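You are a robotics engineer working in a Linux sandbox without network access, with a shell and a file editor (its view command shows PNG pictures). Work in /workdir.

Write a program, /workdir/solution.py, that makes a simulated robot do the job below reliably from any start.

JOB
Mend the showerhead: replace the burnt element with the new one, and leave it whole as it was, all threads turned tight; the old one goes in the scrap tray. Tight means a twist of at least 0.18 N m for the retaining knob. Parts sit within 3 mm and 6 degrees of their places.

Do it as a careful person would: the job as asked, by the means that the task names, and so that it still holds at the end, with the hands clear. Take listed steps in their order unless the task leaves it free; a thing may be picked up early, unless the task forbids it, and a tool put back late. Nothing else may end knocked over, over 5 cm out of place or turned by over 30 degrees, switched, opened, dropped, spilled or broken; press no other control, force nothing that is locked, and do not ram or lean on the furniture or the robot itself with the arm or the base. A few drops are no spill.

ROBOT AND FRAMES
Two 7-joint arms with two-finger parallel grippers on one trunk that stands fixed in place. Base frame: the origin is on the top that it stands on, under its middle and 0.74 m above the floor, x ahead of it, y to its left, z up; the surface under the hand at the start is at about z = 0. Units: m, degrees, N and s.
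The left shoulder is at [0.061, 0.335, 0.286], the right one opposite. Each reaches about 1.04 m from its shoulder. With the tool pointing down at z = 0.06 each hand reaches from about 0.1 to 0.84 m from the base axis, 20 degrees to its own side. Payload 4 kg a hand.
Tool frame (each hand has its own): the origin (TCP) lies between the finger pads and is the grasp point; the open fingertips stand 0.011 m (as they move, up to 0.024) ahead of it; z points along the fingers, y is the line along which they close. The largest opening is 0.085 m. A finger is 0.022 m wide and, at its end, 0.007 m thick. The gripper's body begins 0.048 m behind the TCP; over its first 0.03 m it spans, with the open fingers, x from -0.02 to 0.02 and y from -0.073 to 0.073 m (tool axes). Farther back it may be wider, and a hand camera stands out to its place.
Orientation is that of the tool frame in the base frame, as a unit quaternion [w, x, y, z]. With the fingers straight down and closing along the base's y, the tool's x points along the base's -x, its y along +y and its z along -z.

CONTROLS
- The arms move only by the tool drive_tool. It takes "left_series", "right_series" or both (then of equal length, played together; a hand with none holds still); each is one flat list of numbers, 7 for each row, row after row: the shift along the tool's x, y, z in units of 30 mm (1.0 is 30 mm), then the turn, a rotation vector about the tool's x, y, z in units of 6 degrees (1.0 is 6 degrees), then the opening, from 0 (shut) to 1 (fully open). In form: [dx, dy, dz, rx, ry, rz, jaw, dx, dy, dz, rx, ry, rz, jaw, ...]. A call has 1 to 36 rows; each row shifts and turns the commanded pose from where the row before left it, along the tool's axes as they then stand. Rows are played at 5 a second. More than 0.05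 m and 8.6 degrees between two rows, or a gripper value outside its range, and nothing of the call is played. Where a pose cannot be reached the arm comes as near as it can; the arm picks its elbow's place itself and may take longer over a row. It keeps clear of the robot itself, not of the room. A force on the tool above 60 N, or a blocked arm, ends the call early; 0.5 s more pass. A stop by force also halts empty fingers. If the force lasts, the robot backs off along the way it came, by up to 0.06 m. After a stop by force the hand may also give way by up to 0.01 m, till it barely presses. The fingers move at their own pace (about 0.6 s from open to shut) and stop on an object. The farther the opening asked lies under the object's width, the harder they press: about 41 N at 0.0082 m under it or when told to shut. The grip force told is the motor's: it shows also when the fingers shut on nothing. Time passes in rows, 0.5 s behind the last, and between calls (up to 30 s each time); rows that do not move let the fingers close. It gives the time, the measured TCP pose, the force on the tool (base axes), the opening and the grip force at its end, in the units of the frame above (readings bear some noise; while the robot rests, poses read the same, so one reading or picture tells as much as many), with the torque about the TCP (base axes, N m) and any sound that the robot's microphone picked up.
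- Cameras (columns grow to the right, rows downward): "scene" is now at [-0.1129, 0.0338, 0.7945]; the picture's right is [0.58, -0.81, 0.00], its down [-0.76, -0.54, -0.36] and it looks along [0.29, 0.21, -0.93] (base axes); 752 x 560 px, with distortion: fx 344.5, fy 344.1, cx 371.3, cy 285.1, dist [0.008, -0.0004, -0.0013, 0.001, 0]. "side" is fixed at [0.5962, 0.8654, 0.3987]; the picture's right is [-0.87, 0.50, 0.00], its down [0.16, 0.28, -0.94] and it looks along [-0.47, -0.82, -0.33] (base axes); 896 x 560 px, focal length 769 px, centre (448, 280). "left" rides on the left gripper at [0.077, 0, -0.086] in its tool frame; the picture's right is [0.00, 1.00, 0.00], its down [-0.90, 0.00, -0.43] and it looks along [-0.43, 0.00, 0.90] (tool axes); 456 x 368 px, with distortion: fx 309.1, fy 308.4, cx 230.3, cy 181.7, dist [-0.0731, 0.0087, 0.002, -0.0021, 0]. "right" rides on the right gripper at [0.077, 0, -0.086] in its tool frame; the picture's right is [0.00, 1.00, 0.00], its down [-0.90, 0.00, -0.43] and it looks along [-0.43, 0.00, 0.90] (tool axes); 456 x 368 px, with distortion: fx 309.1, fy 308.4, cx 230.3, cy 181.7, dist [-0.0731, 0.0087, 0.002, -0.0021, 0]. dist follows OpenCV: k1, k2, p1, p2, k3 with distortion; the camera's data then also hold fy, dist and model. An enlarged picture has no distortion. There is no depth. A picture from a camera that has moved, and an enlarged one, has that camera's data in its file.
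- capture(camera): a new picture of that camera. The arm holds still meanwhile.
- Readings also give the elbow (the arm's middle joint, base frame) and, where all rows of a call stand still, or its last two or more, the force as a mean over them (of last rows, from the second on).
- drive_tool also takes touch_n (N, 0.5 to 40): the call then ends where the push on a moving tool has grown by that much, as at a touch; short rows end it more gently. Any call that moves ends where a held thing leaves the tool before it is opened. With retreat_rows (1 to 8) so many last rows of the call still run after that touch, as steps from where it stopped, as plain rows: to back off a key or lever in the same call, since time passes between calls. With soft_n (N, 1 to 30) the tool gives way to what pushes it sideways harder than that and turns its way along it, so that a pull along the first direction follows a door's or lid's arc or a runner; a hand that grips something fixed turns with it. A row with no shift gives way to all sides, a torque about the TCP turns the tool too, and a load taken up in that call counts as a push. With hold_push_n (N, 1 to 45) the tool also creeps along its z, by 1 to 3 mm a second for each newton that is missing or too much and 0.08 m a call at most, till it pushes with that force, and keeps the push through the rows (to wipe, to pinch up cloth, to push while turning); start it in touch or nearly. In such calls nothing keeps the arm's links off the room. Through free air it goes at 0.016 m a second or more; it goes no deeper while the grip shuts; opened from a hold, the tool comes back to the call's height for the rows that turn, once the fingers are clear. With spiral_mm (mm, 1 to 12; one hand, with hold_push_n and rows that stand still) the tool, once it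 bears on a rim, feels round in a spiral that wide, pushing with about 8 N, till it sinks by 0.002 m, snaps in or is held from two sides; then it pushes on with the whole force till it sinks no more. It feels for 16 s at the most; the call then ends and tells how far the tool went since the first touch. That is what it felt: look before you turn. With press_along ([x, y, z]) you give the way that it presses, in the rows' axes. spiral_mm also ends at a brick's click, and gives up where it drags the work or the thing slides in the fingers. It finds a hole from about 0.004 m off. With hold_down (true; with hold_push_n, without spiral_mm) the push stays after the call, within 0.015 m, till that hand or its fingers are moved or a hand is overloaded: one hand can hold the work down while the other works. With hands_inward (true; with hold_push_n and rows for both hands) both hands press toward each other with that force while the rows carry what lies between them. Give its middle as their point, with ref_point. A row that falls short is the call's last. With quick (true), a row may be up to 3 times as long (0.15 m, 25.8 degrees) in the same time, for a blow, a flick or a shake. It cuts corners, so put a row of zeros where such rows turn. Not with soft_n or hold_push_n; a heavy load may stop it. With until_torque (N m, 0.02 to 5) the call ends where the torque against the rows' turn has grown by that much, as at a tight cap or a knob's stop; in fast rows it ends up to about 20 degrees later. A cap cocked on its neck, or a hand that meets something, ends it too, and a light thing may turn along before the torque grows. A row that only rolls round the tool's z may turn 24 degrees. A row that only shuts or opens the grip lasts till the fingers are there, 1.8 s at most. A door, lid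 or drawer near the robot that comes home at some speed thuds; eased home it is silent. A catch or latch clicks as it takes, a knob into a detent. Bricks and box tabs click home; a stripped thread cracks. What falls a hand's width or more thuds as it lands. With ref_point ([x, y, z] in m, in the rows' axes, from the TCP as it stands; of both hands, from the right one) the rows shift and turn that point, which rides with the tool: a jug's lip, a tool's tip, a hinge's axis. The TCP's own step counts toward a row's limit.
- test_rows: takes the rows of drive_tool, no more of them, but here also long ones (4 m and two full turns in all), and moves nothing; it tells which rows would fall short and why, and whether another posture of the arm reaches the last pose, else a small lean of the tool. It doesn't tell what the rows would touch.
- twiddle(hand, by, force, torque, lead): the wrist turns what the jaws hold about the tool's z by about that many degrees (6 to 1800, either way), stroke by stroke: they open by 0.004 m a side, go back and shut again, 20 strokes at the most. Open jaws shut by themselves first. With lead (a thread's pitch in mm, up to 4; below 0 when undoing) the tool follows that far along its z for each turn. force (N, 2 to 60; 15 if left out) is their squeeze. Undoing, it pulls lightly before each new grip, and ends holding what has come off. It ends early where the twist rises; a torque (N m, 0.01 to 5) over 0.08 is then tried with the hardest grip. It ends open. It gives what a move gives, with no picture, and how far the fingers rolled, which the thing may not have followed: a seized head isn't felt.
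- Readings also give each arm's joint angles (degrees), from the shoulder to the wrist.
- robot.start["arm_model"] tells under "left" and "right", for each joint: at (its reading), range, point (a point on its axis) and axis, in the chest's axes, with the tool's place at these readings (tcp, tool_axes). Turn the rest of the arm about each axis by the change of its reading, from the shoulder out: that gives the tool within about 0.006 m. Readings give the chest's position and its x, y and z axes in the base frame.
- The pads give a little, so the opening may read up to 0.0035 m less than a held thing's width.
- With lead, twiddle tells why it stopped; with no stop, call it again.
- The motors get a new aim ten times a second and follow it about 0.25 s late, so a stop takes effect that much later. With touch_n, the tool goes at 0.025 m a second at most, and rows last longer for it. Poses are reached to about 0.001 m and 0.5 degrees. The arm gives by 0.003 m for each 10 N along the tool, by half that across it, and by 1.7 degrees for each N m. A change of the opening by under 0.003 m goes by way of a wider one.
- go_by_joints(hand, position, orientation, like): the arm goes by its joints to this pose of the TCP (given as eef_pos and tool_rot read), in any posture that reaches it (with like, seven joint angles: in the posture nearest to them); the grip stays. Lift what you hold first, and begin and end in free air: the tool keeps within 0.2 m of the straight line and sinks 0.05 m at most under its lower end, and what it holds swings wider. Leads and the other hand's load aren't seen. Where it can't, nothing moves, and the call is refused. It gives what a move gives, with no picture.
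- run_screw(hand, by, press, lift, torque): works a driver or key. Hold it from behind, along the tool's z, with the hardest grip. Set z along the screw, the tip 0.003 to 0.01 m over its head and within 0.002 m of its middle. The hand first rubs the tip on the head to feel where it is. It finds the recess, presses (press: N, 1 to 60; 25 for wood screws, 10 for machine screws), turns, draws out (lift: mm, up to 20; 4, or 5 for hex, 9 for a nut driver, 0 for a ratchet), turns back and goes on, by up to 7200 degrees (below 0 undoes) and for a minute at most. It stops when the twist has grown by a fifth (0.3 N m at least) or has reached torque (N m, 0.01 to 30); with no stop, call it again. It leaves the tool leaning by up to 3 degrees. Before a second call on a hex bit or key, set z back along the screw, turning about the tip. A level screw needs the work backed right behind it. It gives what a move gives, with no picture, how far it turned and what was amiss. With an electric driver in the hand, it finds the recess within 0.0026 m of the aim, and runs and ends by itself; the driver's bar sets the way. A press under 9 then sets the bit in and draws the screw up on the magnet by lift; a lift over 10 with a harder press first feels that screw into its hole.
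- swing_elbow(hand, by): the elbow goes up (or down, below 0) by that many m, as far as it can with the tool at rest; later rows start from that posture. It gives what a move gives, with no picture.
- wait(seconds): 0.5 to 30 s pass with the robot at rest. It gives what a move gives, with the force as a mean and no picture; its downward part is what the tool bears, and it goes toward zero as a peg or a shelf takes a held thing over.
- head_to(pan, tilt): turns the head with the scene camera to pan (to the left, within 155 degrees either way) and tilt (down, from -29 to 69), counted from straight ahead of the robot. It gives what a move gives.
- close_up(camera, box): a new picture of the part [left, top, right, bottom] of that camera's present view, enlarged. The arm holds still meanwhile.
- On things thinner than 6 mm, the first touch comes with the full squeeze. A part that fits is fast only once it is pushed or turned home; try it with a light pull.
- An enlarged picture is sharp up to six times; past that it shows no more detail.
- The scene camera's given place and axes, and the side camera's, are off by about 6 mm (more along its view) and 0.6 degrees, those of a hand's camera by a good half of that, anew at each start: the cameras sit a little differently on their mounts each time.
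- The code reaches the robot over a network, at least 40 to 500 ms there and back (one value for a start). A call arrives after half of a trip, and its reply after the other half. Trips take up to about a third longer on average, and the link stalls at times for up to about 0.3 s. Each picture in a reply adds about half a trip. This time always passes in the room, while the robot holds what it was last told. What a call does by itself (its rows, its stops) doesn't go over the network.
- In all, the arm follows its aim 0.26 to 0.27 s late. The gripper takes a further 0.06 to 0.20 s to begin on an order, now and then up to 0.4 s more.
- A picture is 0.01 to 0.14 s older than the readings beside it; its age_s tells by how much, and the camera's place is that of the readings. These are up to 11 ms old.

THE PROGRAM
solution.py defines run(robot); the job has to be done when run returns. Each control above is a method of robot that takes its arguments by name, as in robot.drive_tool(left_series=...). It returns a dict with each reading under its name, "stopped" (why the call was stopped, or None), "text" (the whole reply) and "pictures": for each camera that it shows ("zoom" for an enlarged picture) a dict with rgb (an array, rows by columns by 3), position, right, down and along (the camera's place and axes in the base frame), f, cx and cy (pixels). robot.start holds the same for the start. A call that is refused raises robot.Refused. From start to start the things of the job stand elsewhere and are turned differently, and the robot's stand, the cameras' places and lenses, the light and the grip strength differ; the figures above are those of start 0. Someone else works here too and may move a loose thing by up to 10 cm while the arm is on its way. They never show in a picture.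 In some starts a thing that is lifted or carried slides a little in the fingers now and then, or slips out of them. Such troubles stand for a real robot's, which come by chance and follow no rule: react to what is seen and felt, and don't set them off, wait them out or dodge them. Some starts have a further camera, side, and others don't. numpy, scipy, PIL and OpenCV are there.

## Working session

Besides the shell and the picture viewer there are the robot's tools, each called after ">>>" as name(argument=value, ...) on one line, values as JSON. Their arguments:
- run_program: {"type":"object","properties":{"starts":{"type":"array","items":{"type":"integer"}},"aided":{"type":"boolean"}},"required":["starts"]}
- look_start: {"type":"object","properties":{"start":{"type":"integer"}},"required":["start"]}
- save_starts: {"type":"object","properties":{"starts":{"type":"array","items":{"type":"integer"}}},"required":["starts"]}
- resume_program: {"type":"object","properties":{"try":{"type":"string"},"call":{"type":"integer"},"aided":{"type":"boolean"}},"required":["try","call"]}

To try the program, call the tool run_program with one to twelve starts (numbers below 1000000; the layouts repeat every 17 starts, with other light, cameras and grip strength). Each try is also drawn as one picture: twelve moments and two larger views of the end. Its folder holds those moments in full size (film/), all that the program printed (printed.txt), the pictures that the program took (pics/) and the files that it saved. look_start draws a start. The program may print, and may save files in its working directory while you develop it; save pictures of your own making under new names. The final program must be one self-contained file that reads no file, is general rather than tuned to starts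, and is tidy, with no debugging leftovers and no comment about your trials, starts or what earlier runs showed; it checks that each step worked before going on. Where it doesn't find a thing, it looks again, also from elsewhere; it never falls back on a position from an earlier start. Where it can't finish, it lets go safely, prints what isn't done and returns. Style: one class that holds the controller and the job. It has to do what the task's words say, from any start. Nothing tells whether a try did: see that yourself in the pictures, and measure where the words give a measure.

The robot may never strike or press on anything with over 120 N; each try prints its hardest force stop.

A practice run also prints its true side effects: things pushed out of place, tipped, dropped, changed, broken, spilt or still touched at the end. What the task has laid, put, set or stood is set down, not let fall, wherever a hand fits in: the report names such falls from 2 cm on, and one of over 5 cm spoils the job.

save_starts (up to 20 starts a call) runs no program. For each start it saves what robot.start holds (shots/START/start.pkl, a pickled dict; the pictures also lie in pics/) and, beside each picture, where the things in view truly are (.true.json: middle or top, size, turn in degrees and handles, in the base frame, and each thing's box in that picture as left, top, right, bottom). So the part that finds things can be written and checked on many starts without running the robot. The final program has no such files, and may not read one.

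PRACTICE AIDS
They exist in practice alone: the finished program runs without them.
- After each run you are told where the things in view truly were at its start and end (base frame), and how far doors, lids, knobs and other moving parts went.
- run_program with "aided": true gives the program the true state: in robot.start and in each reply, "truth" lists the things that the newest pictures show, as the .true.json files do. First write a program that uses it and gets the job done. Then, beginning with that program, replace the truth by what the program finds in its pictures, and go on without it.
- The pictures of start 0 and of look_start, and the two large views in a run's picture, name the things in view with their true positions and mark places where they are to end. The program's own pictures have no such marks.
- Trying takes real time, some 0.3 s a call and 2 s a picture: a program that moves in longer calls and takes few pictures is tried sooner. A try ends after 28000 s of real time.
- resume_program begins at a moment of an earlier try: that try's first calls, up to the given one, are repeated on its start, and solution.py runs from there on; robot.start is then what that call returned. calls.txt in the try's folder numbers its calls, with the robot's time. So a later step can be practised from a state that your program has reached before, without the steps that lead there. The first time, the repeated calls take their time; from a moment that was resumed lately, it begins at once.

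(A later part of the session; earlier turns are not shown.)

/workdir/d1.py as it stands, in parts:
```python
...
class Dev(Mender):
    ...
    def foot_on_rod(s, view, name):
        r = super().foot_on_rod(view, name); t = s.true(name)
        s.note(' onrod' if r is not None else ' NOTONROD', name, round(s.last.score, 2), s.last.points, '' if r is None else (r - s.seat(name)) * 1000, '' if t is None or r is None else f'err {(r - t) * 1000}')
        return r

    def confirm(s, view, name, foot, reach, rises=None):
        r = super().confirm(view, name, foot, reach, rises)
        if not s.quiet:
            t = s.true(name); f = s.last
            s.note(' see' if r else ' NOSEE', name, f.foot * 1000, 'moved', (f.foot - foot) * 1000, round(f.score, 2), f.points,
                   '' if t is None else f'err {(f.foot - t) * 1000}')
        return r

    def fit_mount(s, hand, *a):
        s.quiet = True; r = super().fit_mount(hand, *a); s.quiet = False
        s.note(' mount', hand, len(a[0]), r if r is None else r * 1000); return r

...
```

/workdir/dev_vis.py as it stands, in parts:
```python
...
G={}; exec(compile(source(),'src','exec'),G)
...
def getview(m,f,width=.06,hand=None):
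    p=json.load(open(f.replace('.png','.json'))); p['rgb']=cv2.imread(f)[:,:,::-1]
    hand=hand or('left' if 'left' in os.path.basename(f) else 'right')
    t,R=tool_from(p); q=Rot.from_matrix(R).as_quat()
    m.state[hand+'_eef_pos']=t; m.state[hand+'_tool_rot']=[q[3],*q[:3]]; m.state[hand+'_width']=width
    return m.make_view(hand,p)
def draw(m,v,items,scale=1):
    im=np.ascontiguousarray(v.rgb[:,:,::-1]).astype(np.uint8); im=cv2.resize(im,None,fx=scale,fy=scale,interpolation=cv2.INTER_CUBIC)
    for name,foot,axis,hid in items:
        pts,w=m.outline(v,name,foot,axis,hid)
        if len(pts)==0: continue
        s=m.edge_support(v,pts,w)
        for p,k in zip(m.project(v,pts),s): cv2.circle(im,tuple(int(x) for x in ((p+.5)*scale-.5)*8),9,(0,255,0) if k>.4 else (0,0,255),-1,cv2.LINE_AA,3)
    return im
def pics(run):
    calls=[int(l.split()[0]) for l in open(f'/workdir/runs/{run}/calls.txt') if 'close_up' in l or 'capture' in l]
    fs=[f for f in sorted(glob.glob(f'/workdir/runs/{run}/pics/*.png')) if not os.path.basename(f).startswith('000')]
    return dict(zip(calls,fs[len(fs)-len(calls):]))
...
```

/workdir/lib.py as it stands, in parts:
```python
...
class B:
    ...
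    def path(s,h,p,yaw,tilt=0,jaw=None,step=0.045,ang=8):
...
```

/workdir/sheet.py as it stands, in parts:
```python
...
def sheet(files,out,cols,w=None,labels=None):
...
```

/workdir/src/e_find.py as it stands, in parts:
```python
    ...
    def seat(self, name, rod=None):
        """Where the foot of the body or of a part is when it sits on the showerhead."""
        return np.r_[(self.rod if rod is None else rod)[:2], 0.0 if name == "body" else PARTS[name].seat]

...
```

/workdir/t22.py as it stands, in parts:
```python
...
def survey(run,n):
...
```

>>> run_program(starts=[57,58,59,60,61,62,63,64,65,66,67,68])

```text
start 57: the program ran to its end; ended at 645 s after 300 calls; force stops 0; side effects: none; picture: runs/022_start57/film.png
truly, at the start (base frame, m): shower body middle [0.182, 0.018, 0.064], turned -161.0 degrees; spray rose middle [0.148, 0.007, 0.091], turned -161.0 degrees; new element middle [0.056, 0.24, 0.022], turned 126.0 degrees; retaining knob middle [0.148, 0.007, 0.125], turned -161.0 degrees; shower scrap top [0.211, -0.191, 0.004], turned -94.0 degrees; small orange t-shirt middle [0.379, 0.33, 0.023]; leaflet middle [0.538, -0.034, 0.133], turned -89.0 degrees; red lead middle [0.413, 0.464, 0.002]; spares tray middle [0.219, 0.229, 0.011], turned -84.0 degrees; red plug middle [0.298, 0.445, 0.006], turned 55.0 degrees; small yellow t-shirt middle [0.374, -0.353, 0.021]; black lead middle [0.462, 0.522, 0.002]; black plug middle [0.348, 0.503, 0.006], turned -75.0 degrees; red plug middle [0.298, 0.483, 0.006], turned -84.0 degrees; scrap tray middle [0.211, -0.191, 0.011], turned -94.0 degrees; maize cup middle [0.88, 0.18, 0.168], turned 0.0 degrees
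truly, at the end (base frame, m): shower body middle [0.182, 0.013, 0.064], turned -163.0 degrees; spray rose middle [0.148, 0.002, 0.091], turned -162.0 degrees; new element middle [0.148, 0.003, 0.052], turned 159.0 degrees; retaining knob middle [0.148, 0.003, 0.125], turned -180.0 degrees; burnt element middle [0.21, -0.198, 0.026], turned 174.0 degrees; shower scrap top [0.211, -0.192, 0.004], turned -94.0 degrees; blue plug middle [0.348, -0.543, 0.006], turned -75.0 degrees; blue plug middle [0.348, -0.581, 0.006], turned 86.0 degrees; black plug middle [0.348, 0.541, 0.006], turned -70.0 degrees; yellow plug middle [0.298, 0.561, 0.006], turned 69.0 degrees; green plug middle [0.298, -0.523, 0.006], turned -79.0 degrees; white plug middle [0.298, -0.6, 0.006], turned 89.0 degrees; black plug middle [0.348, 0.503, 0.006], turned -75.0 degrees; yellow plug middle [0.298, 0.599, 0.006], turned -80.0 degrees; green plug middle [0.298, -0.485, 0.006], turned -77.0 degrees; red plug middle [0.298, 0.483, 0.006], turned -84.0 degrees
The showerhead is mended.

start 58: the program ran to its end; ended at 723 s after 306 calls; force stops 0; side effects: none; picture: runs/022_start58/film.png
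truly, at the start (base frame, m): shower body middle [0.232, -0.089, 0.064], turned -133.0 degrees; spray rose middle [0.208, -0.115, 0.091], turned -133.0 degrees; new element middle [0.203, 0.141, 0.026], turned 161.0 degrees; retaining knob middle [0.208, -0.115, 0.125], turned -133.0 degrees; shower scrap top [0.226, -0.293, 0.004], turned -84.0 degrees; small yellow t-shirt middle [0.374, -0.453, 0.021]; leaflet middle [0.603, -0.088, 0.133], turned -88.0 degrees; green lead middle [0.412, -0.604, 0.002]; green plug middle [0.298, -0.585, 0.006], turned -77.0 degrees; blue plug middle [0.348, -0.643, 0.006], turned -75.0 degrees; green plug middle [0.298, -0.623, 0.006], turned -79.0 degrees; blue lead middle [0.462, -0.662, 0.002]; blue plug middle [0.348, -0.681, 0.006], turned 86.0 degrees; scrap tray middle [0.226, -0.293, 0.011], turned -84.0 degrees; white plug middle [0.298, -0.7, 0.006], turned 89.0 degrees
truly, at the end (base frame, m): shower body middle [0.23, -0.092, 0.064], turned -134.0 degrees; spray rose middle [0.205, -0.118, 0.091], turned -133.0 degrees; new element middle [0.205, -0.118, 0.052], turned 141.0 degrees; retaining knob middle [0.205, -0.118, 0.125], turned -142.0 degrees; burnt element middle [0.216, -0.279, 0.026], turned -152.0 degrees; shower scrap top [0.226, -0.293, 0.004], turned -84.0 degrees; green plug middle [0.298, -0.585, 0.006], turned -77.0 degrees; small yellow t-shirt middle [0.374, -0.453, 0.021]; yellow plug middle [0.298, 0.499, 0.006], turned -80.0 degrees; green plug middle [0.298, -0.623, 0.006], turned -79.0 degrees; blue plug middle [0.348, -0.643, 0.006], turned -75.0 degrees; green lead middle [0.412, -0.604, 0.002]; yellow plug middle [0.298, 0.461, 0.006], turned 69.0 degrees; black plug middle [0.348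, 0.441, 0.006], turned -70.0 degrees; yellow lead middle [0.412, 0.48, 0.002]; blue plug middle [0.348, -0.681, 0.006], turned 86.0 degrees
Trouble: the fingers missed the strainer.
The showerhead is mended.

start 59: the program ran to its end; ended at 733 s after 286 calls; force stops 0; side effects: none; picture: runs/022_start59/film.png
truly, at the start (base frame, m): shower body middle [0.226, 0.009, 0.064], turned 147.0 degrees; spray rose middle [0.196, 0.029, 0.091], turned 147.0 degrees; new element middle [0.158, 0.154, 0.022], turned 157.0 degrees; retaining knob middle [0.196, 0.029, 0.125], turned 147.0 degrees; shower scrap top [0.255, -0.2, 0.004], turned -97.0 degrees; small orange t-shirt middle [0.429, 0.33, 0.023]; leaflet middle [0.643, -0.044, 0.133], turned -95.0 degrees; spares tray middle [0.267, 0.231, 0.011], turned -88.0 degrees; scrap tray middle [0.255, -0.2, 0.011], turned -97.0 degrees; small yellow t-shirt middle [0.424, -0.353, 0.021]; red plug middle [0.348, 0.445, 0.006], turned 55.0 degrees; red lead middle [0.463, 0.464, 0.002]; red plug middle [0.348, 0.483, 0.006], turned -84.0 degrees
truly, at the end (base frame, m): shower body middle [0.224, 0.012, 0.064], turned 150.0 degrees; spray rose middle [0.192, 0.03, 0.091], turned 148.0 degrees; new element middle [0.193, 0.03, 0.052], turned 150.0 degrees; retaining knob middle [0.193, 0.03, 0.125], turned 130.0 degrees; burnt element middle [0.259, -0.181, 0.026], turned 40.0 degrees; shower scrap top [0.255, -0.2, 0.004], turned -97.0 degrees; yellow plug middle [0.348, 0.561, 0.006], turned 69.0 degrees; green plug middle [0.348, -0.523, 0.006], turned -79.0 degrees; yellow plug middle [0.348, 0.599, 0.006], turned -80.0 degrees; white plug middle [0.348, -0.6, 0.006],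 turned 89.0 degrees; blue plug middle [0.398, -0.543, 0.006], turned -75.0 degrees; black plug middle [0.398, 0.541, 0.006], turned -70.0 degrees; blue plug middle [0.398, -0.581, 0.006], turned 86.0 degrees; green plug middle [0.348, -0.485, 0.006], turned -77.0 degrees; red plug middle [0.348, 0.483, 0.006], turned -84.0 degrees; black plug middle [0.398, 0.503, 0.006], turned -75.0 degrees
The showerhead is mended.

start 60: the program ran to its end; ended at 645 s after 287 calls; force stops 0; side effects: none; picture: runs/022_start60/film.png
truly, at the start (base frame, m): shower body middle [0.098, 0.127, 0.064], turned 179.0 degrees; spray rose middle [0.062, 0.128, 0.091], turned 179.0 degrees; new element middle [0.26, 0.016, 0.022], turned -167.0 degrees; retaining knob middle [0.062, 0.128, 0.125], turned 179.0 degrees; shower scrap top [0.177, -0.184, 0.004], turned -77.0 degrees; leaflet middle [0.593, -0.008, 0.133], turned -91.0 degrees; small orange t-shirt middle [0.379, 0.38, 0.023]; red lead middle [0.413, 0.514, 0.002]; black plug middle [0.348, 0.553, 0.006], turned -75.0 degrees; black lead middle [0.462, 0.572, 0.002]; red plug middle [0.298, 0.495, 0.006], turned 55.0 degrees; red plug middle [0.298, 0.533, 0.006], turned -84.0 degrees; black plug middle [0.348, 0.591, 0.006], turned -70.0 degrees; yellow lead middle [0.412, 0.63, 0.002]; yellow plug middle [0.298, 0.611, 0.006], turned 69.0 degrees; yellow plug middle [0.298, 0.649, 0.006], turned -80.0 degrees
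truly, at the end (base frame, m): shower body middle [0.098, 0.129, 0.064], turned -179.0 degrees; spray rose middle [0.062, 0.128, 0.091], turned -180.0 degrees; new element middle [0.062, 0.128, 0.052], turned 178.0 degrees; retaining knob middle [0.062, 0.128, 0.125], turned 167.0 degrees; burnt element middle [0.178, -0.18, 0.026], turned -176.0 degrees; shower scrap top [0.177, -0.184, 0.004], turned -77.0 degrees; black plug middle [0.348, 0.553, 0.006], turned -75.0 degrees; blue plug middle [0.348, -0.531, 0.006], turned 86.0 degrees; black plug middle [0.348, 0.591, 0.006], turned -70.0 degrees; white plug middle [0.298, -0.55, 0.006], turned 89.0 degrees; red plug middle [0.298, 0.533, 0.006], turned -84.0 degrees; blue plug middle [0.348, -0.493, 0.006], turned -75.0 degrees; yellow plug middle [0.298, 0.611, 0.006], turned 69.0 degrees; red plug middle [0.298, 0.495, 0.006], turned 55.0 degrees; green plug middle [0.298, -0.473, 0.006], turned -79.0 degrees; yellow plug middle [0.298, 0.649, 0.006], turned -80.0 degrees
The showerhead is mended.

start 61: the program ran to its end; ended at 716 s after 303 calls; force stops 0; side effects: none; picture: runs/022_start61/film.png
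truly, at the start (base frame, m): shower body middle [0.22, -0.053, 0.064], turned -158.0 degrees; spray rose middle [0.187, -0.067, 0.091], turned -158.0 degrees; new element middle [0.208, 0.161, 0.026], turned -27.0 degrees; retaining knob middle [0.187, -0.067, 0.125], turned -158.0 degrees; shower scrap top [0.25, -0.256, 0.004], turned -89.0 degrees; leaflet middle [0.596, -0.058, 0.133], turned -92.0 degrees; small yellow t-shirt middle [0.424, -0.403, 0.021]; small orange t-shirt middle [0.429, 0.28, 0.023]; spares tray middle [0.244, 0.182, 0.011], turned -72.0 degrees; scrap tray middle [0.25, -0.256, 0.011], turned -89.0 degrees; green plug middle [0.348, -0.535, 0.006], turned -77.0 degrees; green lead middle [0.462, -0.554, 0.002]; green plug middle [0.348, -0.573, 0.006], turned -79.0 degrees; blue plug middle [0.398, -0.593, 0.006], turned -75.0 degrees; red lead middle [0.463, 0.414, 0.002]
truly, at the end (base frame, m): shower body middle [0.219, -0.053, 0.064], turned -157.0 degrees; spray rose middle [0.186, -0.067, 0.091], turned -154.0 degrees; new element middle [0.185, -0.067, 0.052], turned -33.0 degrees; retaining knob middle [0.185, -0.067, 0.125], turned -148.0 degrees; burnt element middle [0.238, -0.261, 0.026], turned 121.0 degrees; shower scrap top [0.249, -0.256, 0.004], turned -89.0 degrees; green plug middle [0.348, -0.573, 0.006], turned -79.0 degrees; green plug middle [0.348, -0.535, 0.006], turned -77.0 degrees; blue plug middle [0.398, -0.593, 0.006], turned -75.0 degrees; white plug middle [0.348, -0.65, 0.006], turned 89.0 degrees; blue plug middle [0.398, -0.631, 0.006], turned 86.0 degrees; black plug middle [0.398, 0.453, 0.006], turned -75.0 degrees; red plug middle [0.348, 0.433, 0.006], turned -84.0 degrees; green lead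 middle [0.462, -0.554, 0.002]; small yellow t-shirt middle [0.424, -0.403, 0.021]; red plug middle [0.348, 0.395, 0.006], turned 55.0 degrees
Trouble: the fingers missed the knob.
The showerhead is mended.

start 62: the program ran to its end; ended at 718 s after 317 calls; force stops 0; side effects: none; picture: runs/022_start62/film.png
truly, at the start (base frame, m): shower body middle [0.226, -0.109, 0.064], turned -162.0 degrees; spray rose middle [0.192, -0.121, 0.091], turned -162.0 degrees; new element middle [0.159, 0.086, 0.026], turned -135.0 degrees; retaining knob middle [0.192, -0.121, 0.125], turned -162.0 degrees; shower scrap top [0.207, -0.305, 0.004], turned -97.0 degrees; blue lead middle [0.462, -0.662, 0.002]; green lead middle [0.412, -0.604, 0.002]; blue plug middle [0.348, -0.643, 0.006], turned -75.0 degrees; leaflet middle [0.539, -0.156, 0.133], turned -87.0 degrees; blue plug middle [0.348, -0.681, 0.006], turned 86.0 degrees; small yellow t-shirt middle [0.374, -0.453, 0.021]; green plug middle [0.298, -0.623, 0.006], turned -79.0 degrees; green plug middle [0.298, -0.585, 0.006], turned -77.0 degrees; white plug middle [0.298, -0.7, 0.006], turned 89.0 degrees; small orange t-shirt middle [0.379, 0.23, 0.023]
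truly, at the end (base frame, m): shower body middle [0.225, -0.112, 0.064], turned -159.0 degrees; spray rose middle [0.191, -0.125, 0.091], turned -161.0 degrees; new element middle [0.191, -0.125, 0.052], turned -154.0 degrees; retaining knob middle [0.191, -0.125, 0.125], turned -144.0 degrees; burnt element middle [0.208, -0.309, 0.026], turned -134.0 degrees; shower scrap top [0.207, -0.305, 0.004], turned -97.0 degrees; green plug middle [0.298, -0.585, 0.006], turned -77.0 degrees; small yellow t-shirt middle [0.374, -0.453, 0.021]; green plug middle [0.298, -0.623, 0.006], turned -79.0 degrees; blue plug middle [0.348, -0.643, 0.006], turned -75.0 degrees; green lead middle [0.412, -0.604, 0.002]; yellow plug middle [0.298, 0.461, 0.006], turned 69.0 degrees; black plug middle [0.348, 0.441, 0.006], turned -70.0 degrees; yellow lead middle [0.412, 0.48, 0.002]; blue plug middle [0.348, -0.681, 0.006], turned 86.0 degrees; white plug middle [0.298, -0.7, 0.006], turned 89.0 degrees
Trouble: the knob is still on its thread.
The showerhead is mended.

start 63: the program ran to its end; ended at 922 s after 433 calls; force stops 0; side effects: none; picture: runs/022_start63/film.png
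truly, at the start (base frame, m): shower body middle [0.212, -0.084, 0.064], turned -176.0 degrees; spray rose middle [0.176, -0.087, 0.091], turned -176.0 degrees; new element middle [0.222, 0.055, 0.022], turned 6.0 degrees; retaining knob middle [0.176, -0.087, 0.125], turned -176.0 degrees; shower scrap top [0.249, -0.264, 0.004], turned -93.0 degrees; leaflet middle [0.649, -0.048, 0.133], turned -94.0 degrees; small yellow t-shirt middle [0.424, -0.403, 0.021]; green plug middle [0.348, -0.535, 0.006], turned -77.0 degrees; green lead middle [0.462, -0.554, 0.002]; blue plug middle [0.398, -0.593, 0.006], turned -75.0 degrees; green plug middle [0.348, -0.573, 0.006], turned -79.0 degrees; blue plug middle [0.398, -0.631, 0.006], turned 86.0 degrees; blue lead middle [0.512, -0.612, 0.002]; white plug middle [0.348, -0.65, 0.006], turned 89.0 degrees; small orange t-shirt middle [0.429, 0.28, 0.023]; bean cup middle [0.93, -0.02, 0.168], turned 0.0 degrees
truly, at the end (base frame, m): shower body middle [0.185, -0.004, 0.064], turned 177.0 degrees; strainer disc middle [0.15, -0.003, 0.09], turned 178.0 degrees; spray rose middle [0.149, -0.003, 0.091], turned 179.0 degrees; new element middle [0.149, -0.003, 0.052], turned -13.0 degrees; retaining knob middle [0.149, -0.003, 0.125], turned 87.0 degrees; burnt element middle [0.25, -0.269, 0.026], turned -177.0 degrees; shower scrap top [0.249, -0.265, 0.004], turned -93.0 degrees; green plug middle [0.348, -0.573, 0.006], turned -79.0 degrees; green plug middle [0.348, -0.535, 0.006], turned -77.0 degrees; blue plug middle [0.398, -0.593, 0.006], turned -75.0 degrees; white plug middle [0.348, -0.65, 0.006], turned 89.0 degrees; blue plug middle [0.398, -0.631, 0.006], turned 86.0 degrees; green lead middle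 [0.462, -0.554, 0.002]; small yellow t-shirt middle [0.424, -0.403, 0.021]; blue lead middle [0.512, -0.612, 0.002]; small orange t-shirt middle [0.429, 0.28, 0.023]
Trouble: the knob does not sit in its place.
Trouble: the knob does not sit in its place.
Trouble: the knob does not sit in its place.
Trouble: the knob does not sit in its place.
Trouble: the knob does not sit in its place.
Not done: screw the knob tight.

start 64: the program ran to its end; ended at 725 s after 325 calls; force stops 0; side effects: none; picture: runs/022_start64/film.png
truly, at the start (base frame, m): shower body middle [0.219, 0.152, 0.064], turned 168.0 degrees; spray rose middle [0.183, 0.16, 0.091], turned 168.0 degrees; new element middle [0.171, 0.287, 0.026], turned -170.0 degrees; retaining knob middle [0.183, 0.16, 0.125], turned 168.0 degrees; shower scrap top [0.204, -0.115, 0.004], turned -86.0 degrees; leaflet middle [0.603, 0.036, 0.133], turned -88.0 degrees; small orange t-shirt middle [0.379, 0.43, 0.023]; red lead middle [0.413, 0.564, 0.002]; red plug middle [0.298, 0.545, 0.006], turned 55.0 degrees; black plug middle [0.348, 0.603, 0.006], turned -75.0 degrees; red plug middle [0.298, 0.583, 0.006], turned -84.0 degrees; black plug middle [0.348, 0.641, 0.006], turned -70.0 degrees; black lead middle [0.462, 0.622, 0.002]; yellow plug middle [0.298, 0.661, 0.006], turned 69.0 degrees; yellow lead middle [0.412, 0.68, 0.002]; scrap tray middle [0.204, -0.115, 0.011], turned -86.0 degrees
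truly, at the end (base frame, m): shower body middle [0.216, 0.155, 0.064], turned 167.0 degrees; spray rose middle [0.181, 0.163, 0.091], turned 167.0 degrees; new element middle [0.181, 0.163, 0.052], turned 144.0 degrees; retaining knob middle [0.181, 0.163, 0.125], turned 146.0 degrees; burnt element middle [0.201, -0.111, 0.026], turned 159.0 degrees; shower scrap top [0.204, -0.115, 0.004], turned -86.0 degrees; black plug middle [0.348, 0.603, 0.006], turned -75.0 degrees; red plug middle [0.298, 0.545, 0.006], turned 55.0 degrees; red plug middle [0.298, 0.583, 0.006], turned -84.0 degrees; white plug middle [0.298, -0.5, 0.006], turned 89.0 degrees; black plug middle [0.348, 0.641, 0.006], turned -70.0 degrees; blue plug middle [0.348, -0.481, 0.006], turned 86.0 degrees; red lead middle [0.413, 0.564, 0.002]; small orange t-shirt middle [0.379, 0.43, 0.023]; yellow plug middle [0.298, 0.661, 0.006], turned 69.0 degrees; blue plug middle [0.348, -0.443, 0.006], turned -75.0 degrees
Trouble: the fingers missed the new element.
The showerhead is mended.

start 65: the program ran to its end; ended at 688 s after 297 calls; force stops 0; side effects: none; picture: runs/022_start65/film.png
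truly, at the start (base frame, m): shower body middle [0.219, 0.027, 0.064], turned 145.0 degrees; spray rose middle [0.19, 0.048, 0.091], turned 145.0 degrees; new element middle [0.036, 0.171, 0.022], turned -125.0 degrees; retaining knob middle [0.19, 0.048, 0.125], turned 145.0 degrees; shower scrap top [0.192, -0.237, 0.004], turned -92.0 degrees; leaflet middle [0.585, 0.012, 0.133], turned -95.0 degrees; small yellow t-shirt middle [0.374, -0.353, 0.021]; small orange t-shirt middle [0.379, 0.33, 0.023]; scrap tray middle [0.192, -0.237, 0.011], turned -92.0 degrees; spares tray middle [0.215, 0.217, 0.011], turned -89.0 degrees; red lead middle [0.413, 0.464, 0.002]; red plug middle [0.298, 0.445, 0.006], turned 55.0 degrees; green lead middle [0.412, -0.504, 0.002]; green plug middle [0.298, -0.485, 0.006], turned -77.0 degrees
truly, at the end (base frame, m): shower body middle [0.219, 0.03, 0.064], turned 146.0 degrees; spray rose middle [0.189, 0.05, 0.091], turned 145.0 degrees; new element middle [0.189, 0.05, 0.052], turned -86.0 degrees; retaining knob middle [0.189, 0.05, 0.125], turned 121.0 degrees; burnt element middle [0.209, -0.221, 0.026], turned 163.0 degrees; shower scrap top [0.192, -0.237, 0.004], turned -92.0 degrees; blue plug middle [0.348, -0.543, 0.006], turned -75.0 degrees; black plug middle [0.348, 0.541, 0.006], turned -70.0 degrees; blue plug middle [0.348, -0.581, 0.006], turned 86.0 degrees; yellow plug middle [0.298, 0.561, 0.006], turned 69.0 degrees; green plug middle [0.298, -0.523, 0.006], turned -79.0 degrees; black plug middle [0.348, 0.503, 0.006], turned -75.0 degrees; yellow plug middle [0.298, 0.599, 0.006], turned -80.0 degrees; white plug middle [0.298, -0.6, 0.006], turned 89.0 degrees; green plug middle [0.298, -0.485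, 0.006], turned -77.0 degrees; red plug middle [0.298, 0.483, 0.006], turned -84.0 degrees
The showerhead is mended.

start 66: the program ran to its end; ended at 642 s after 298 calls; force stops 0; side effects: none; picture: runs/022_start66/film.png
truly, at the start (base frame, m): shower body middle [0.174, 0.104, 0.064], turned -163.0 degrees; spray rose middle [0.14, 0.093, 0.091], turned -163.0 degrees; new element middle [0.139, 0.234, 0.022], turned 94.0 degrees; retaining knob middle [0.14, 0.093, 0.125], turned -163.0 degrees; shower scrap top [0.246, -0.134, 0.004], turned -86.0 degrees; leaflet middle [0.614, 0.096, 0.133], turned -90.0 degrees; small orange t-shirt middle [0.429, 0.43, 0.023]; scrap tray middle [0.246, -0.134, 0.011], turned -86.0 degrees; red lead middle [0.463, 0.564, 0.002]; black lead middle [0.512, 0.622, 0.002]; black plug middle [0.398, 0.603, 0.006], turned -75.0 degrees; spares tray middle [0.262, 0.317, 0.011], turned -76.0 degrees; red plug middle [0.348, 0.545, 0.006], turned 55.0 degrees; red plug middle [0.348, 0.583, 0.006], turned -84.0 degrees; black plug middle [0.398, 0.641, 0.006], turned -70.0 degrees; small yellow t-shirt middle [0.424, -0.253, 0.021]
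truly, at the end (base frame, m): shower body middle [0.173, 0.105, 0.064], turned -161.0 degrees; spray rose middle [0.138, 0.094, 0.091], turned -162.0 degrees; new element middle [0.138, 0.094, 0.052], turned 166.0 degrees; retaining knob middle [0.138, 0.094, 0.125], turned -178.0 degrees; burnt element middle [0.249, -0.13, 0.026], turned 152.0 degrees; shower scrap top [0.246, -0.134, 0.004], turned -86.0 degrees; red plug middle [0.348, 0.545, 0.006], turned 55.0 degrees; red plug middle [0.348, 0.583, 0.006], turned -84.0 degrees; white plug middle [0.348, -0.5, 0.006], turned 89.0 degrees; black plug middle [0.398, 0.603, 0.006], turned -75.0 degrees; blue plug middle [0.398, -0.481, 0.006], turned 86.0 degrees; black plug middle [0.398, 0.641, 0.006], turned -70.0 degrees; small orange t-shirt middle [0.429, 0.43, 0.023]; blue plug middle [0.398, -0.443, 0.006], turned -75.0 degrees; red lead middle [0.463, 0.564, 0.002]; green plug middle [0.348, -0.423, 0.006], turned -79.0 degrees
The showerhead is mended.

start 67: the program ran to its end; ended at 726 s after 302 calls; force stops 0; side effects: none; picture: runs/022_start67/film.png
truly, at the start (base frame, m): shower body middle [0.203, 0.185, 0.064], turned 172.0 degrees; spray rose middle [0.168, 0.19, 0.091], turned 172.0 degrees; new element middle [0.293, 0.352, 0.026], turned -31.0 degrees; retaining knob middle [0.168, 0.19, 0.125], turned 172.0 degrees; shower scrap top [0.234, -0.086, 0.004], turned -78.0 degrees; leaflet middle [0.632, 0.001, 0.133], turned -93.0 degrees; small orange t-shirt middle [0.429, 0.48, 0.023]; red plug middle [0.348, 0.595, 0.006], turned 55.0 degrees; red lead middle [0.463, 0.614, 0.002]; red plug middle [0.348, 0.633, 0.006], turned -84.0 degrees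; spares tray middle [0.251, 0.367, 0.011], turned -87.0 degrees; black plug middle [0.398, 0.653, 0.006], turned -75.0 degrees; small yellow t-shirt middle [0.424, -0.203, 0.021]; black plug middle [0.398, 0.691, 0.006], turned -70.0 degrees; scrap tray middle [0.234, -0.086, 0.011], turned -78.0 degrees; black lead middle [0.512, 0.672, 0.002]
truly, at the end (base frame, m): shower body middle [0.202, 0.186, 0.064], turned 173.0 degrees; spray rose middle [0.166, 0.19, 0.091], turned 172.0 degrees; new element middle [0.166, 0.191, 0.052], turned -21.0 degrees; retaining knob middle [0.166, 0.191, 0.125], turned 147.0 degrees; burnt element middle [0.229, -0.08, 0.026], turned 159.0 degrees; shower scrap top [0.234, -0.086, 0.004], turned -78.0 degrees; red plug middle [0.348, 0.595, 0.006], turned 55.0 degrees; small orange t-shirt middle [0.429, 0.48, 0.023]; red plug middle [0.348, 0.633, 0.006], turned -84.0 degrees; black plug middle [0.398, 0.653, 0.006], turned -75.0 degrees; white plug middle [0.348, -0.45, 0.006], turned 89.0 degrees; blue plug middle [0.398, -0.431, 0.006], turned 86.0 degrees; black plug middle [0.398, 0.691, 0.006], turned -70.0 degrees; red lead middle [0.463, 0.614, 0.002]; blue plug middle [0.398, -0.393, 0.006], turned -75.0 degrees; green plug middle [0.348, -0.373, 0.006], turned -79.0 degrees
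The showerhead is mended.

start 68: the program ran to its end; ended at 869 s after 388 calls; force stops 0; side effects: none; picture: runs/022_start68/film.png
truly, at the start (base frame, m): shower body middle [0.152, 0.166, 0.064], turned 133.0 degrees; spray rose middle [0.127, 0.192, 0.091], turned 133.0 degrees; new element middle [0.263, 0.438, 0.026], turned -4.0 degrees; retaining knob middle [0.127, 0.192, 0.125], turned 133.0 degrees; shower scrap top [0.237, -0.074, 0.004], turned -88.0 degrees; small orange t-shirt middle [0.429, 0.48, 0.023]; red plug middle [0.348, 0.595, 0.006], turned 55.0 degrees; red lead middle [0.463, 0.614, 0.002]; black plug middle [0.398, 0.653, 0.006], turned -75.0 degrees; red plug middle [0.348, 0.633, 0.006], turned -84.0 degrees; black plug middle [0.398, 0.691, 0.006], turned -70.0 degrees; black lead middle [0.512, 0.672, 0.002]; scrap tray middle [0.237, -0.074, 0.011], turned -88.0 degrees; yellow plug middle [0.348, 0.711, 0.006], turned 69.0 degrees; leaflet middle [0.598, 0.156, 0.133], turned -89.0 degrees; small yellow t-shirt middle [0.424, -0.203, 0.021]
truly, at the end (base frame, m): shower body middle [0.151, 0.169, 0.064], turned 134.0 degrees; heating chamber middle [0.126, 0.195, 0.056], turned 133.0 degrees; strainer disc middle [0.126, 0.195, 0.09], turned 133.0 degrees; spray rose middle [0.126, 0.195, 0.091], turned 134.0 degrees; new element middle [0.126, 0.195, 0.052], turned -43.0 degrees; retaining knob middle [0.126, 0.195, 0.125], turned 111.0 degrees; burnt element middle [0.23, -0.071, 0.026], turned 167.0 degrees; shower scrap top [0.237, -0.074, 0.004], turned -88.0 degrees; red plug middle [0.348, 0.595, 0.006], turned 55.0 degrees; small orange t-shirt middle [0.429, 0.48, 0.023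]; red plug middle [0.348, 0.633, 0.006], turned -84.0 degrees; black plug middle [0.398, 0.653, 0.006], turned -75.0 degrees; white plug middle [0.348, -0.45, 0.006], turned 89.0 degrees; blue plug middle [0.398, -0.431, 0.006], turned 86.0 degrees; black plug middle [0.398, 0.691, 0.006], turned -70.0 degrees; red lead middle [0.463, 0.614, 0.002]
Trouble: the fingers missed the new element.
The showerhead is mended.
```

```bash
cd /workdir; ls runs/022_start63 runs/022_start63/pics | head -120 | tr '\n' ' '; echo; sed -n 1,12p runs/022_start63/calls.txt | cut -c1-250; tail -150 runs/022_start63/calls.txt | cut -c1-160 | head -80
```

```text
runs/022_start63: calls.txt film film.png pics printed.txt solution.py  runs/022_start63/pics: 000_left.json 000_left.png 000_right.json 000_right.png 000_scene.json 000_scene.png 000_side.json 000_side.png 009_left.json 009_left.png 011_left.json 011_left.png 014_left.json 014_left.png 016_left.json 016_left.png 020_right.json 020_right.png 022_right.json 022_right.png 025_right.json 025_right.png 027_right.json 027_right.png 034_zoom.json 034_zoom.png 036_zoom.json 036_zoom.png 039_zoom.json 039_zoom.png 041_zoom.json 041_zoom.png 043_zoom.json 043_zoom.png 046_zoom.json 046_zoom.png 050_zoom.json 050_zoom.png 055_zoom.json 055_zoom.png 060_zoom.json 060_zoom.png 117_left.json 117_left.png 118_zoom.json 118_zoom.png 123_zoom.json 123_zoom.png 130_left.json 130_left.png 131_zoom.json 131_zoom.png 137_zoom.json 137_zoom.png 144_left.json 144_left.png 145_zoom.json 145_zoom.png 150_zoom.json 150_zoom.png 157_left.json 157_left.png 158_zoom.json 158_zoom.png 166_zoom.json 166_zoom.png 168_zoom.json 168_zoom.png 172_zoom.json 172_zoom.png 176_zoom.json 176_zoom.png 191_left.json 191_left.png 196_left.json 196_left.png 198_zoom.json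 198_zoom.png 205_zoom.json 205_zoom.png 206_left.json 206_left.png 208_zoom.json 208_zoom.png 209_zoom.json 209_zoom.png 215_zoom.json 215_zoom.png 216_zoom.json 216_zoom.png 219_zoom.json 219_zoom.png 225_zoom.json 225_zoom.png 226_zoom.json 226_zoom.png 232_zoom.json 232_zoom.png 233_zoom.json 233_zoom.png 235_zoom.json 235_zoom.png 241_zoom.json 241_zoom.png 242_zoom.json 242_zoom.png 248_zoom.json 248_zoom.png 249_zoom.json 249_zoom.png 251_zoom.json 
1 1.2 s drive_tool
2 2.2 s drive_tool
3 10.4 s go_by_joints
4 11.4 s drive_tool
5 19.4 s go_by_joints
6 20.4 s drive_tool
7 20.7 s capture
8 23.1 s drive_tool
9 23.3 s capture
10 25.6 s drive_tool
11 25.9 s capture
12 27.7 s drive_tool
284 672.0 s drive_tool
285 675.0 s drive_tool
286 676.4 s drive_tool
287 677.8 s drive_tool
288 679.2 s drive_tool
289 680.6 s drive_tool
290 683.8 s drive_tool
291 685.0 s drive_tool
292 686.6 s drive_tool
293 688.4 s drive_tool
294 689.8 s drive_tool
295 694.1 s go_by_joints
296 695.1 s drive_tool
297 695.4 s close_up
298 696.1 s close_up
299 697.5 s drive_tool
300 698.8 s go_by_joints
301 699.8 s drive_tool
302 700.1 s close_up
303 702.4 s drive_tool
304 702.8 s close_up
305 705.2 s drive_tool
306 709.5 s go_by_joints
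307 711.1 s drive_tool
308 711.3 s close_up
309 713.0 s drive_tool
310 715.4 s drive_tool
311 717.0 s drive_tool
312 717.2 s close_up
313 719.0 s drive_tool
314 721.0 s drive_tool
315 722.5 s drive_tool
316 726.9 s drive_tool
317 728.2 s drive_tool
318 729.6 s drive_tool
319 731.0 s drive_tool
320 732.4 s drive_tool
321 733.8 s drive_tool
322 736.8 s drive_tool
323 737.9 s drive_tool
324 739.5 s drive_tool
325 741.3 s drive_tool
326 742.7 s drive_tool
327 747.0 s go_by_joints
328 748.0 s drive_tool
329 749.3 s drive_tool
330 749.5 s close_up
331 750.3 s close_up
332 751.5 s drive_tool
333 752.8 s go_by_joints
334 753.9 s drive_tool
335 754.1 s close_up
336 756.5 s drive_tool
337 756.7 s close_up
338 759.1 s drive_tool
339 763.5 s go_by_joints
340 765.1 s drive_tool
341 765.3 s close_up
342 767.2 s drive_tool
343 769.6 s drive_tool
344 771.2 s drive_tool
345 771.5 s close_up
346 773.1 s drive_tool
347 775.1 s drive_tool
348 776.7 s drive_tool
349 781.2 s drive_tool
350 782.5 s drive_tool
351 784.0 s drive_tool
352 785.4 s drive_tool
353 786.8 s drive_tool
354 788.4 s drive_tool
355 791.3 s drive_tool
356 792.5 s drive_tool
357 794.1 s drive_tool
358 795.9 s drive_tool
359 797.3 s drive_tool
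360 801.6 s go_by_joints
361 802.6 s drive_tool
362 803.8 s drive_tool
363 804.0 s close_up
```

View /workdir/runs/022_start63/film.png

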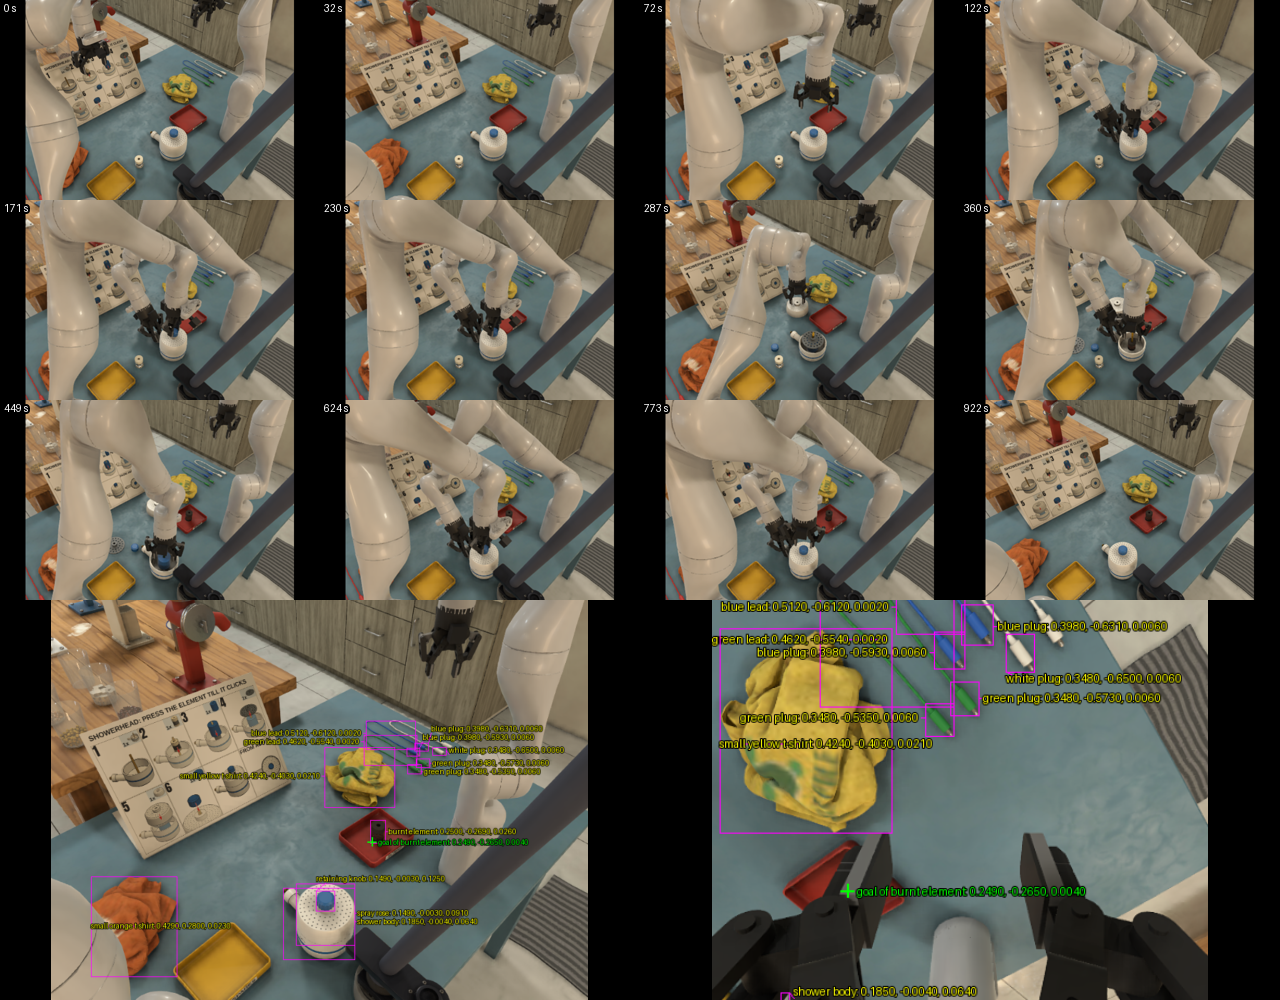

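```bash
cd /workdir && cat sheet.py; ls runs/022_start63/pics/*.png | tail -42 | xargs -n1 basename | tr '\n' ' '; cat t22.py; sed -n 20,60p dev_vis.py
```

```text
import sys,cv2,numpy as np
def sheet(files,out,cols,w=None,labels=None):
    ims=[cv2.imread(f) if isinstance(f,str) else f for f in files]
    w=w or ims[0].shape[1]
    ims=[cv2.resize(i,(w,int(i.shape[0]*w/i.shape[1])),interpolation=cv2.INTER_AREA if w<i.shape[1] else cv2.INTER_CUBIC) for i in ims]
    h=max(i.shape[0] for i in ims)
    rows=(len(ims)+cols-1)//cols
    S=np.zeros((rows*h,cols*w,3),np.uint8)
    for k,i in enumerate(ims):
        r,c=divmod(k,cols)
        S[r*h:r*h+i.shape[0],c*w:c*w+w]=i
        l=labels[k] if labels else (files[k] if isinstance(files[k],str) else str(k))
        cv2.putText(S,str(l)[-40:],(c*w+4,r*h+16),0,0.5,(0,0,0),3);cv2.putText(S,str(l)[-40:],(c*w+4,r*h+16),0,0.5,(0,255,255),1)
    cv2.imwrite(out,S)
if __name__=='__main__':
    sheet(sys.argv[4:],sys.argv[1],int(sys.argv[2]),int(sys.argv[3]))
241_zoom.png 242_zoom.png 248_zoom.png 249_zoom.png 251_zoom.png 257_zoom.png 258_zoom.png 264_zoom.png 265_zoom.png 267_zoom.png 275_zoom.png 277_zoom.png 282_zoom.png 286_zoom.png 288_zoom.png 289_zoom.png 338_zoom.png 339_zoom.png 344_zoom.png 346_zoom.png 350_zoom.png 354_zoom.png 373_zoom.png 374_zoom.png 378_zoom.png 380_zoom.png 384_zoom.png 388_zoom.png 407_zoom.png 408_zoom.png 412_zoom.png 414_zoom.png 419_zoom.png 423_zoom.png 441_zoom.png 442_zoom.png 447_zoom.png 449_zoom.png 453_zoom.png 457_zoom.png 476_zoom.png 477_zoom.png # replay the survey of a run from its pictures
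from dev_vis import *
import sys
def survey(run,n):
    m=mender(pickle.load(open(f'shots/{n%17}/start.pkl','rb'))); P=pics(run); fs=[f for c,f in P.items() if c<=23 and 'zoom' not in f]
    views=[getview(m,f,.085) for f in fs]
    for h in ('left','right'): m.learn_table_colour(h,[v for v in views if v.hand==h])
    heads=list(filter(None,map(m.find_showerhead,views))); _,m.rod,m.pipe=max(heads,key=lambda h:h[0])
    m.loose['new element']=max(filter(None,(m.find_loose(v,'new element') for v in views)),key=m.merit).foot
    m.tray=max([c for c in map(m.find_scrap_tray,views) if c is not None],key=np.sum)
    for v in views: m.add_to_map(v)
    print([(round(a,2),b,round(c)) for a,b,c in heads]); return m,views
def show(m):
    H=m.heights(); im=cv2.applyColorMap(np.uint8(np.sqrt(H/.27)*255),cv2.COLORMAP_TURBO); im[m.open_at[0]&(H==0)]=(255,255,255); im=cv2.resize(im,None,fx=3,fy=3,interpolation=0)
    return np.ascontiguousarray(im[::-1,::-1])
if __name__=='__main__':
    n=int(sys.argv[2]); m,views=survey(f'{sys.argv[1]}_start{n}',n)
    pickle.dump({k:getattr(m,k) for k in('rod','pipe','loose','tray','ground','open_at','in_tray','covered')},open(f'v/map{n}.pkl','wb'))
    from sheet import sheet
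    sheet([show(m)]+[v.rgb[:,:,::-1].astype(np.uint8) for v in views],'v/a.png',3,560)
    im=np.ascontiguousarray(v.rgb[:,:,::-1]).astype(np.uint8); im=cv2.resize(im,None,fx=scale,fy=scale,interpolation=cv2.INTER_CUBIC)
    for name,foot,axis,hid in items:
        pts,w=m.outline(v,name,foot,axis,hid)
        if len(pts)==0: continue
        s=m.edge_support(v,pts,w)
        for p,k in zip(m.project(v,pts),s): cv2.circle(im,tuple(int(x) for x in ((p+.5)*scale-.5)*8),9,(0,255,0) if k>.4 else (0,0,255),-1,cv2.LINE_AA,3)
    return im
def pics(run):
    calls=[int(l.split()[0]) for l in open(f'/workdir/runs/{run}/calls.txt') if 'close_up' in l or 'capture' in l]
    fs=[f for f in sorted(glob.glob(f'/workdir/runs/{run}/pics/*.png')) if not os.path.basename(f).startswith('000')]
    return dict(zip(calls,fs[len(fs)-len(calls):]))
def restore(run,step):
    import zlib
    m=mender(); m.__dict__.update(pickle.loads(zlib.decompress(open(glob.glob(f'/workdir/runs/{run}/state_{step}_*.pkl')[0],'rb').read()))); return m
```

```bash
cd /workdir && python - <<'EOF'
from dev_vis import *
from sheet import sheet
P=pics('022_start63'); cs=[c for c in P if c>=297][:12]
sheet([P[c] for c in cs],'v/a.png',4,400,labels=cs)
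EOF
```

```text
(no output)
```

View /workdir/v/a.png

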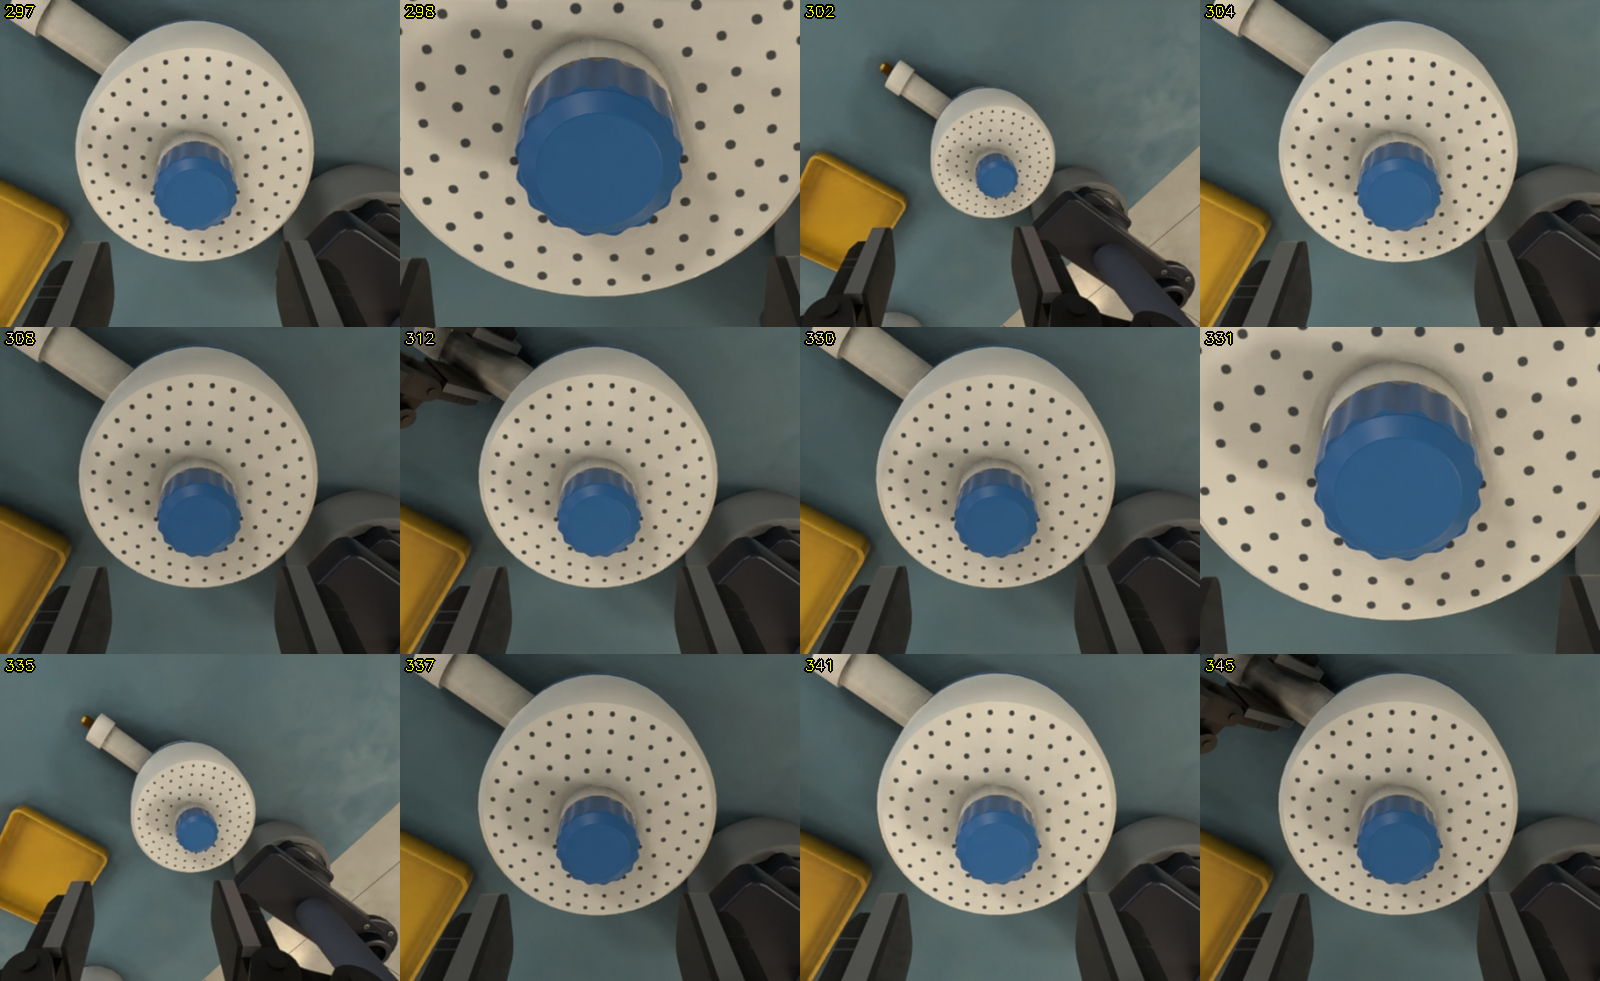

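```bash
cd /workdir && cat > t26.py <<'EOF'
# replay calibration and the last knob check of an unaided run
from t22 import *
from sheet import sheet
UP=G['UP']
def setup(run,n):
    m,views=survey(run,n); P=pics(run)
    z=[c for c in P if 'zoom' in P[c]]
    hand='left' if 'left' in [os.path.basename(P[c]) for c in P if c>40 and 'zoom' not in P[c]][0] else 'right'
    m.worker=hand
    return m,P,z,hand
if __name__=='__main__':
    n=int(sys.argv[2]); run=f'{sys.argv[1]}_start{n}'; m,P,z,hand=setup(run,n); print(hand,z[:10])
    vs=[getview(m,P[c],.085,hand) for c in z[1:6]]
    f=m.confirm(vs[0],'rose',m.seat('rose'),.016); m.rod=f.foot[:2]; print(f.foot)
    m.mount[hand]=m.fit_mount(hand,vs[1:5],'rose',m.seat('rose')); print(m.mount)
    m.rod=np.array([float(x) for x in sys.argv[3:5]]); ims=[]
    for a,b in ((297,298),(330,331),(363,364)):
        v=getview(m,P[a],.047,hand); f=m.confirm(v,'rose',m.seat('rose'),.016); m.rod=f.foot[:2]; print(f.foot,f.score)
        v=getview(m,P[b],.047,hand); r=m.foot_on_rod(v,'knob'); print((r-m.seat('knob'))*1000)
        ims+=[draw(m,v,[('knob',r,UP,[])],1.5),draw(m,v,[('knob',m.seat('knob'),UP,[])],1.5)]
    sheet(ims[:4],'v/a.png',2)
EOF
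python t26.py 022 63 .149 -.003
```

```text
[(1.03, array([ 0.1815, -0.0855]), 5), (0.92, array([ 0.1892, -0.0842]), 4), (1.21, array([ 0.1784, -0.0834]), 3)]
left [27, 29, 31, 33, 35, 37, 40, 44, 48, 94]
[ 0.1806 -0.0879  0.0695]
{'left': array([0.0008, 0.0018, 0.0043, 0.0015, 0.003 , 0.0036])}
[ 0.1483 -0.0064  0.0663] 0.7873320703338451
[ 0.4749 -0.881   3.1275]
[ 0.1492 -0.0053  0.0663] 0.7846941509358843
[ 0.5611 -0.9372  3.2764]
[ 0.1497 -0.0045  0.0662] 0.7965759873283558
[ 0.5158 -0.974   2.8425]
```

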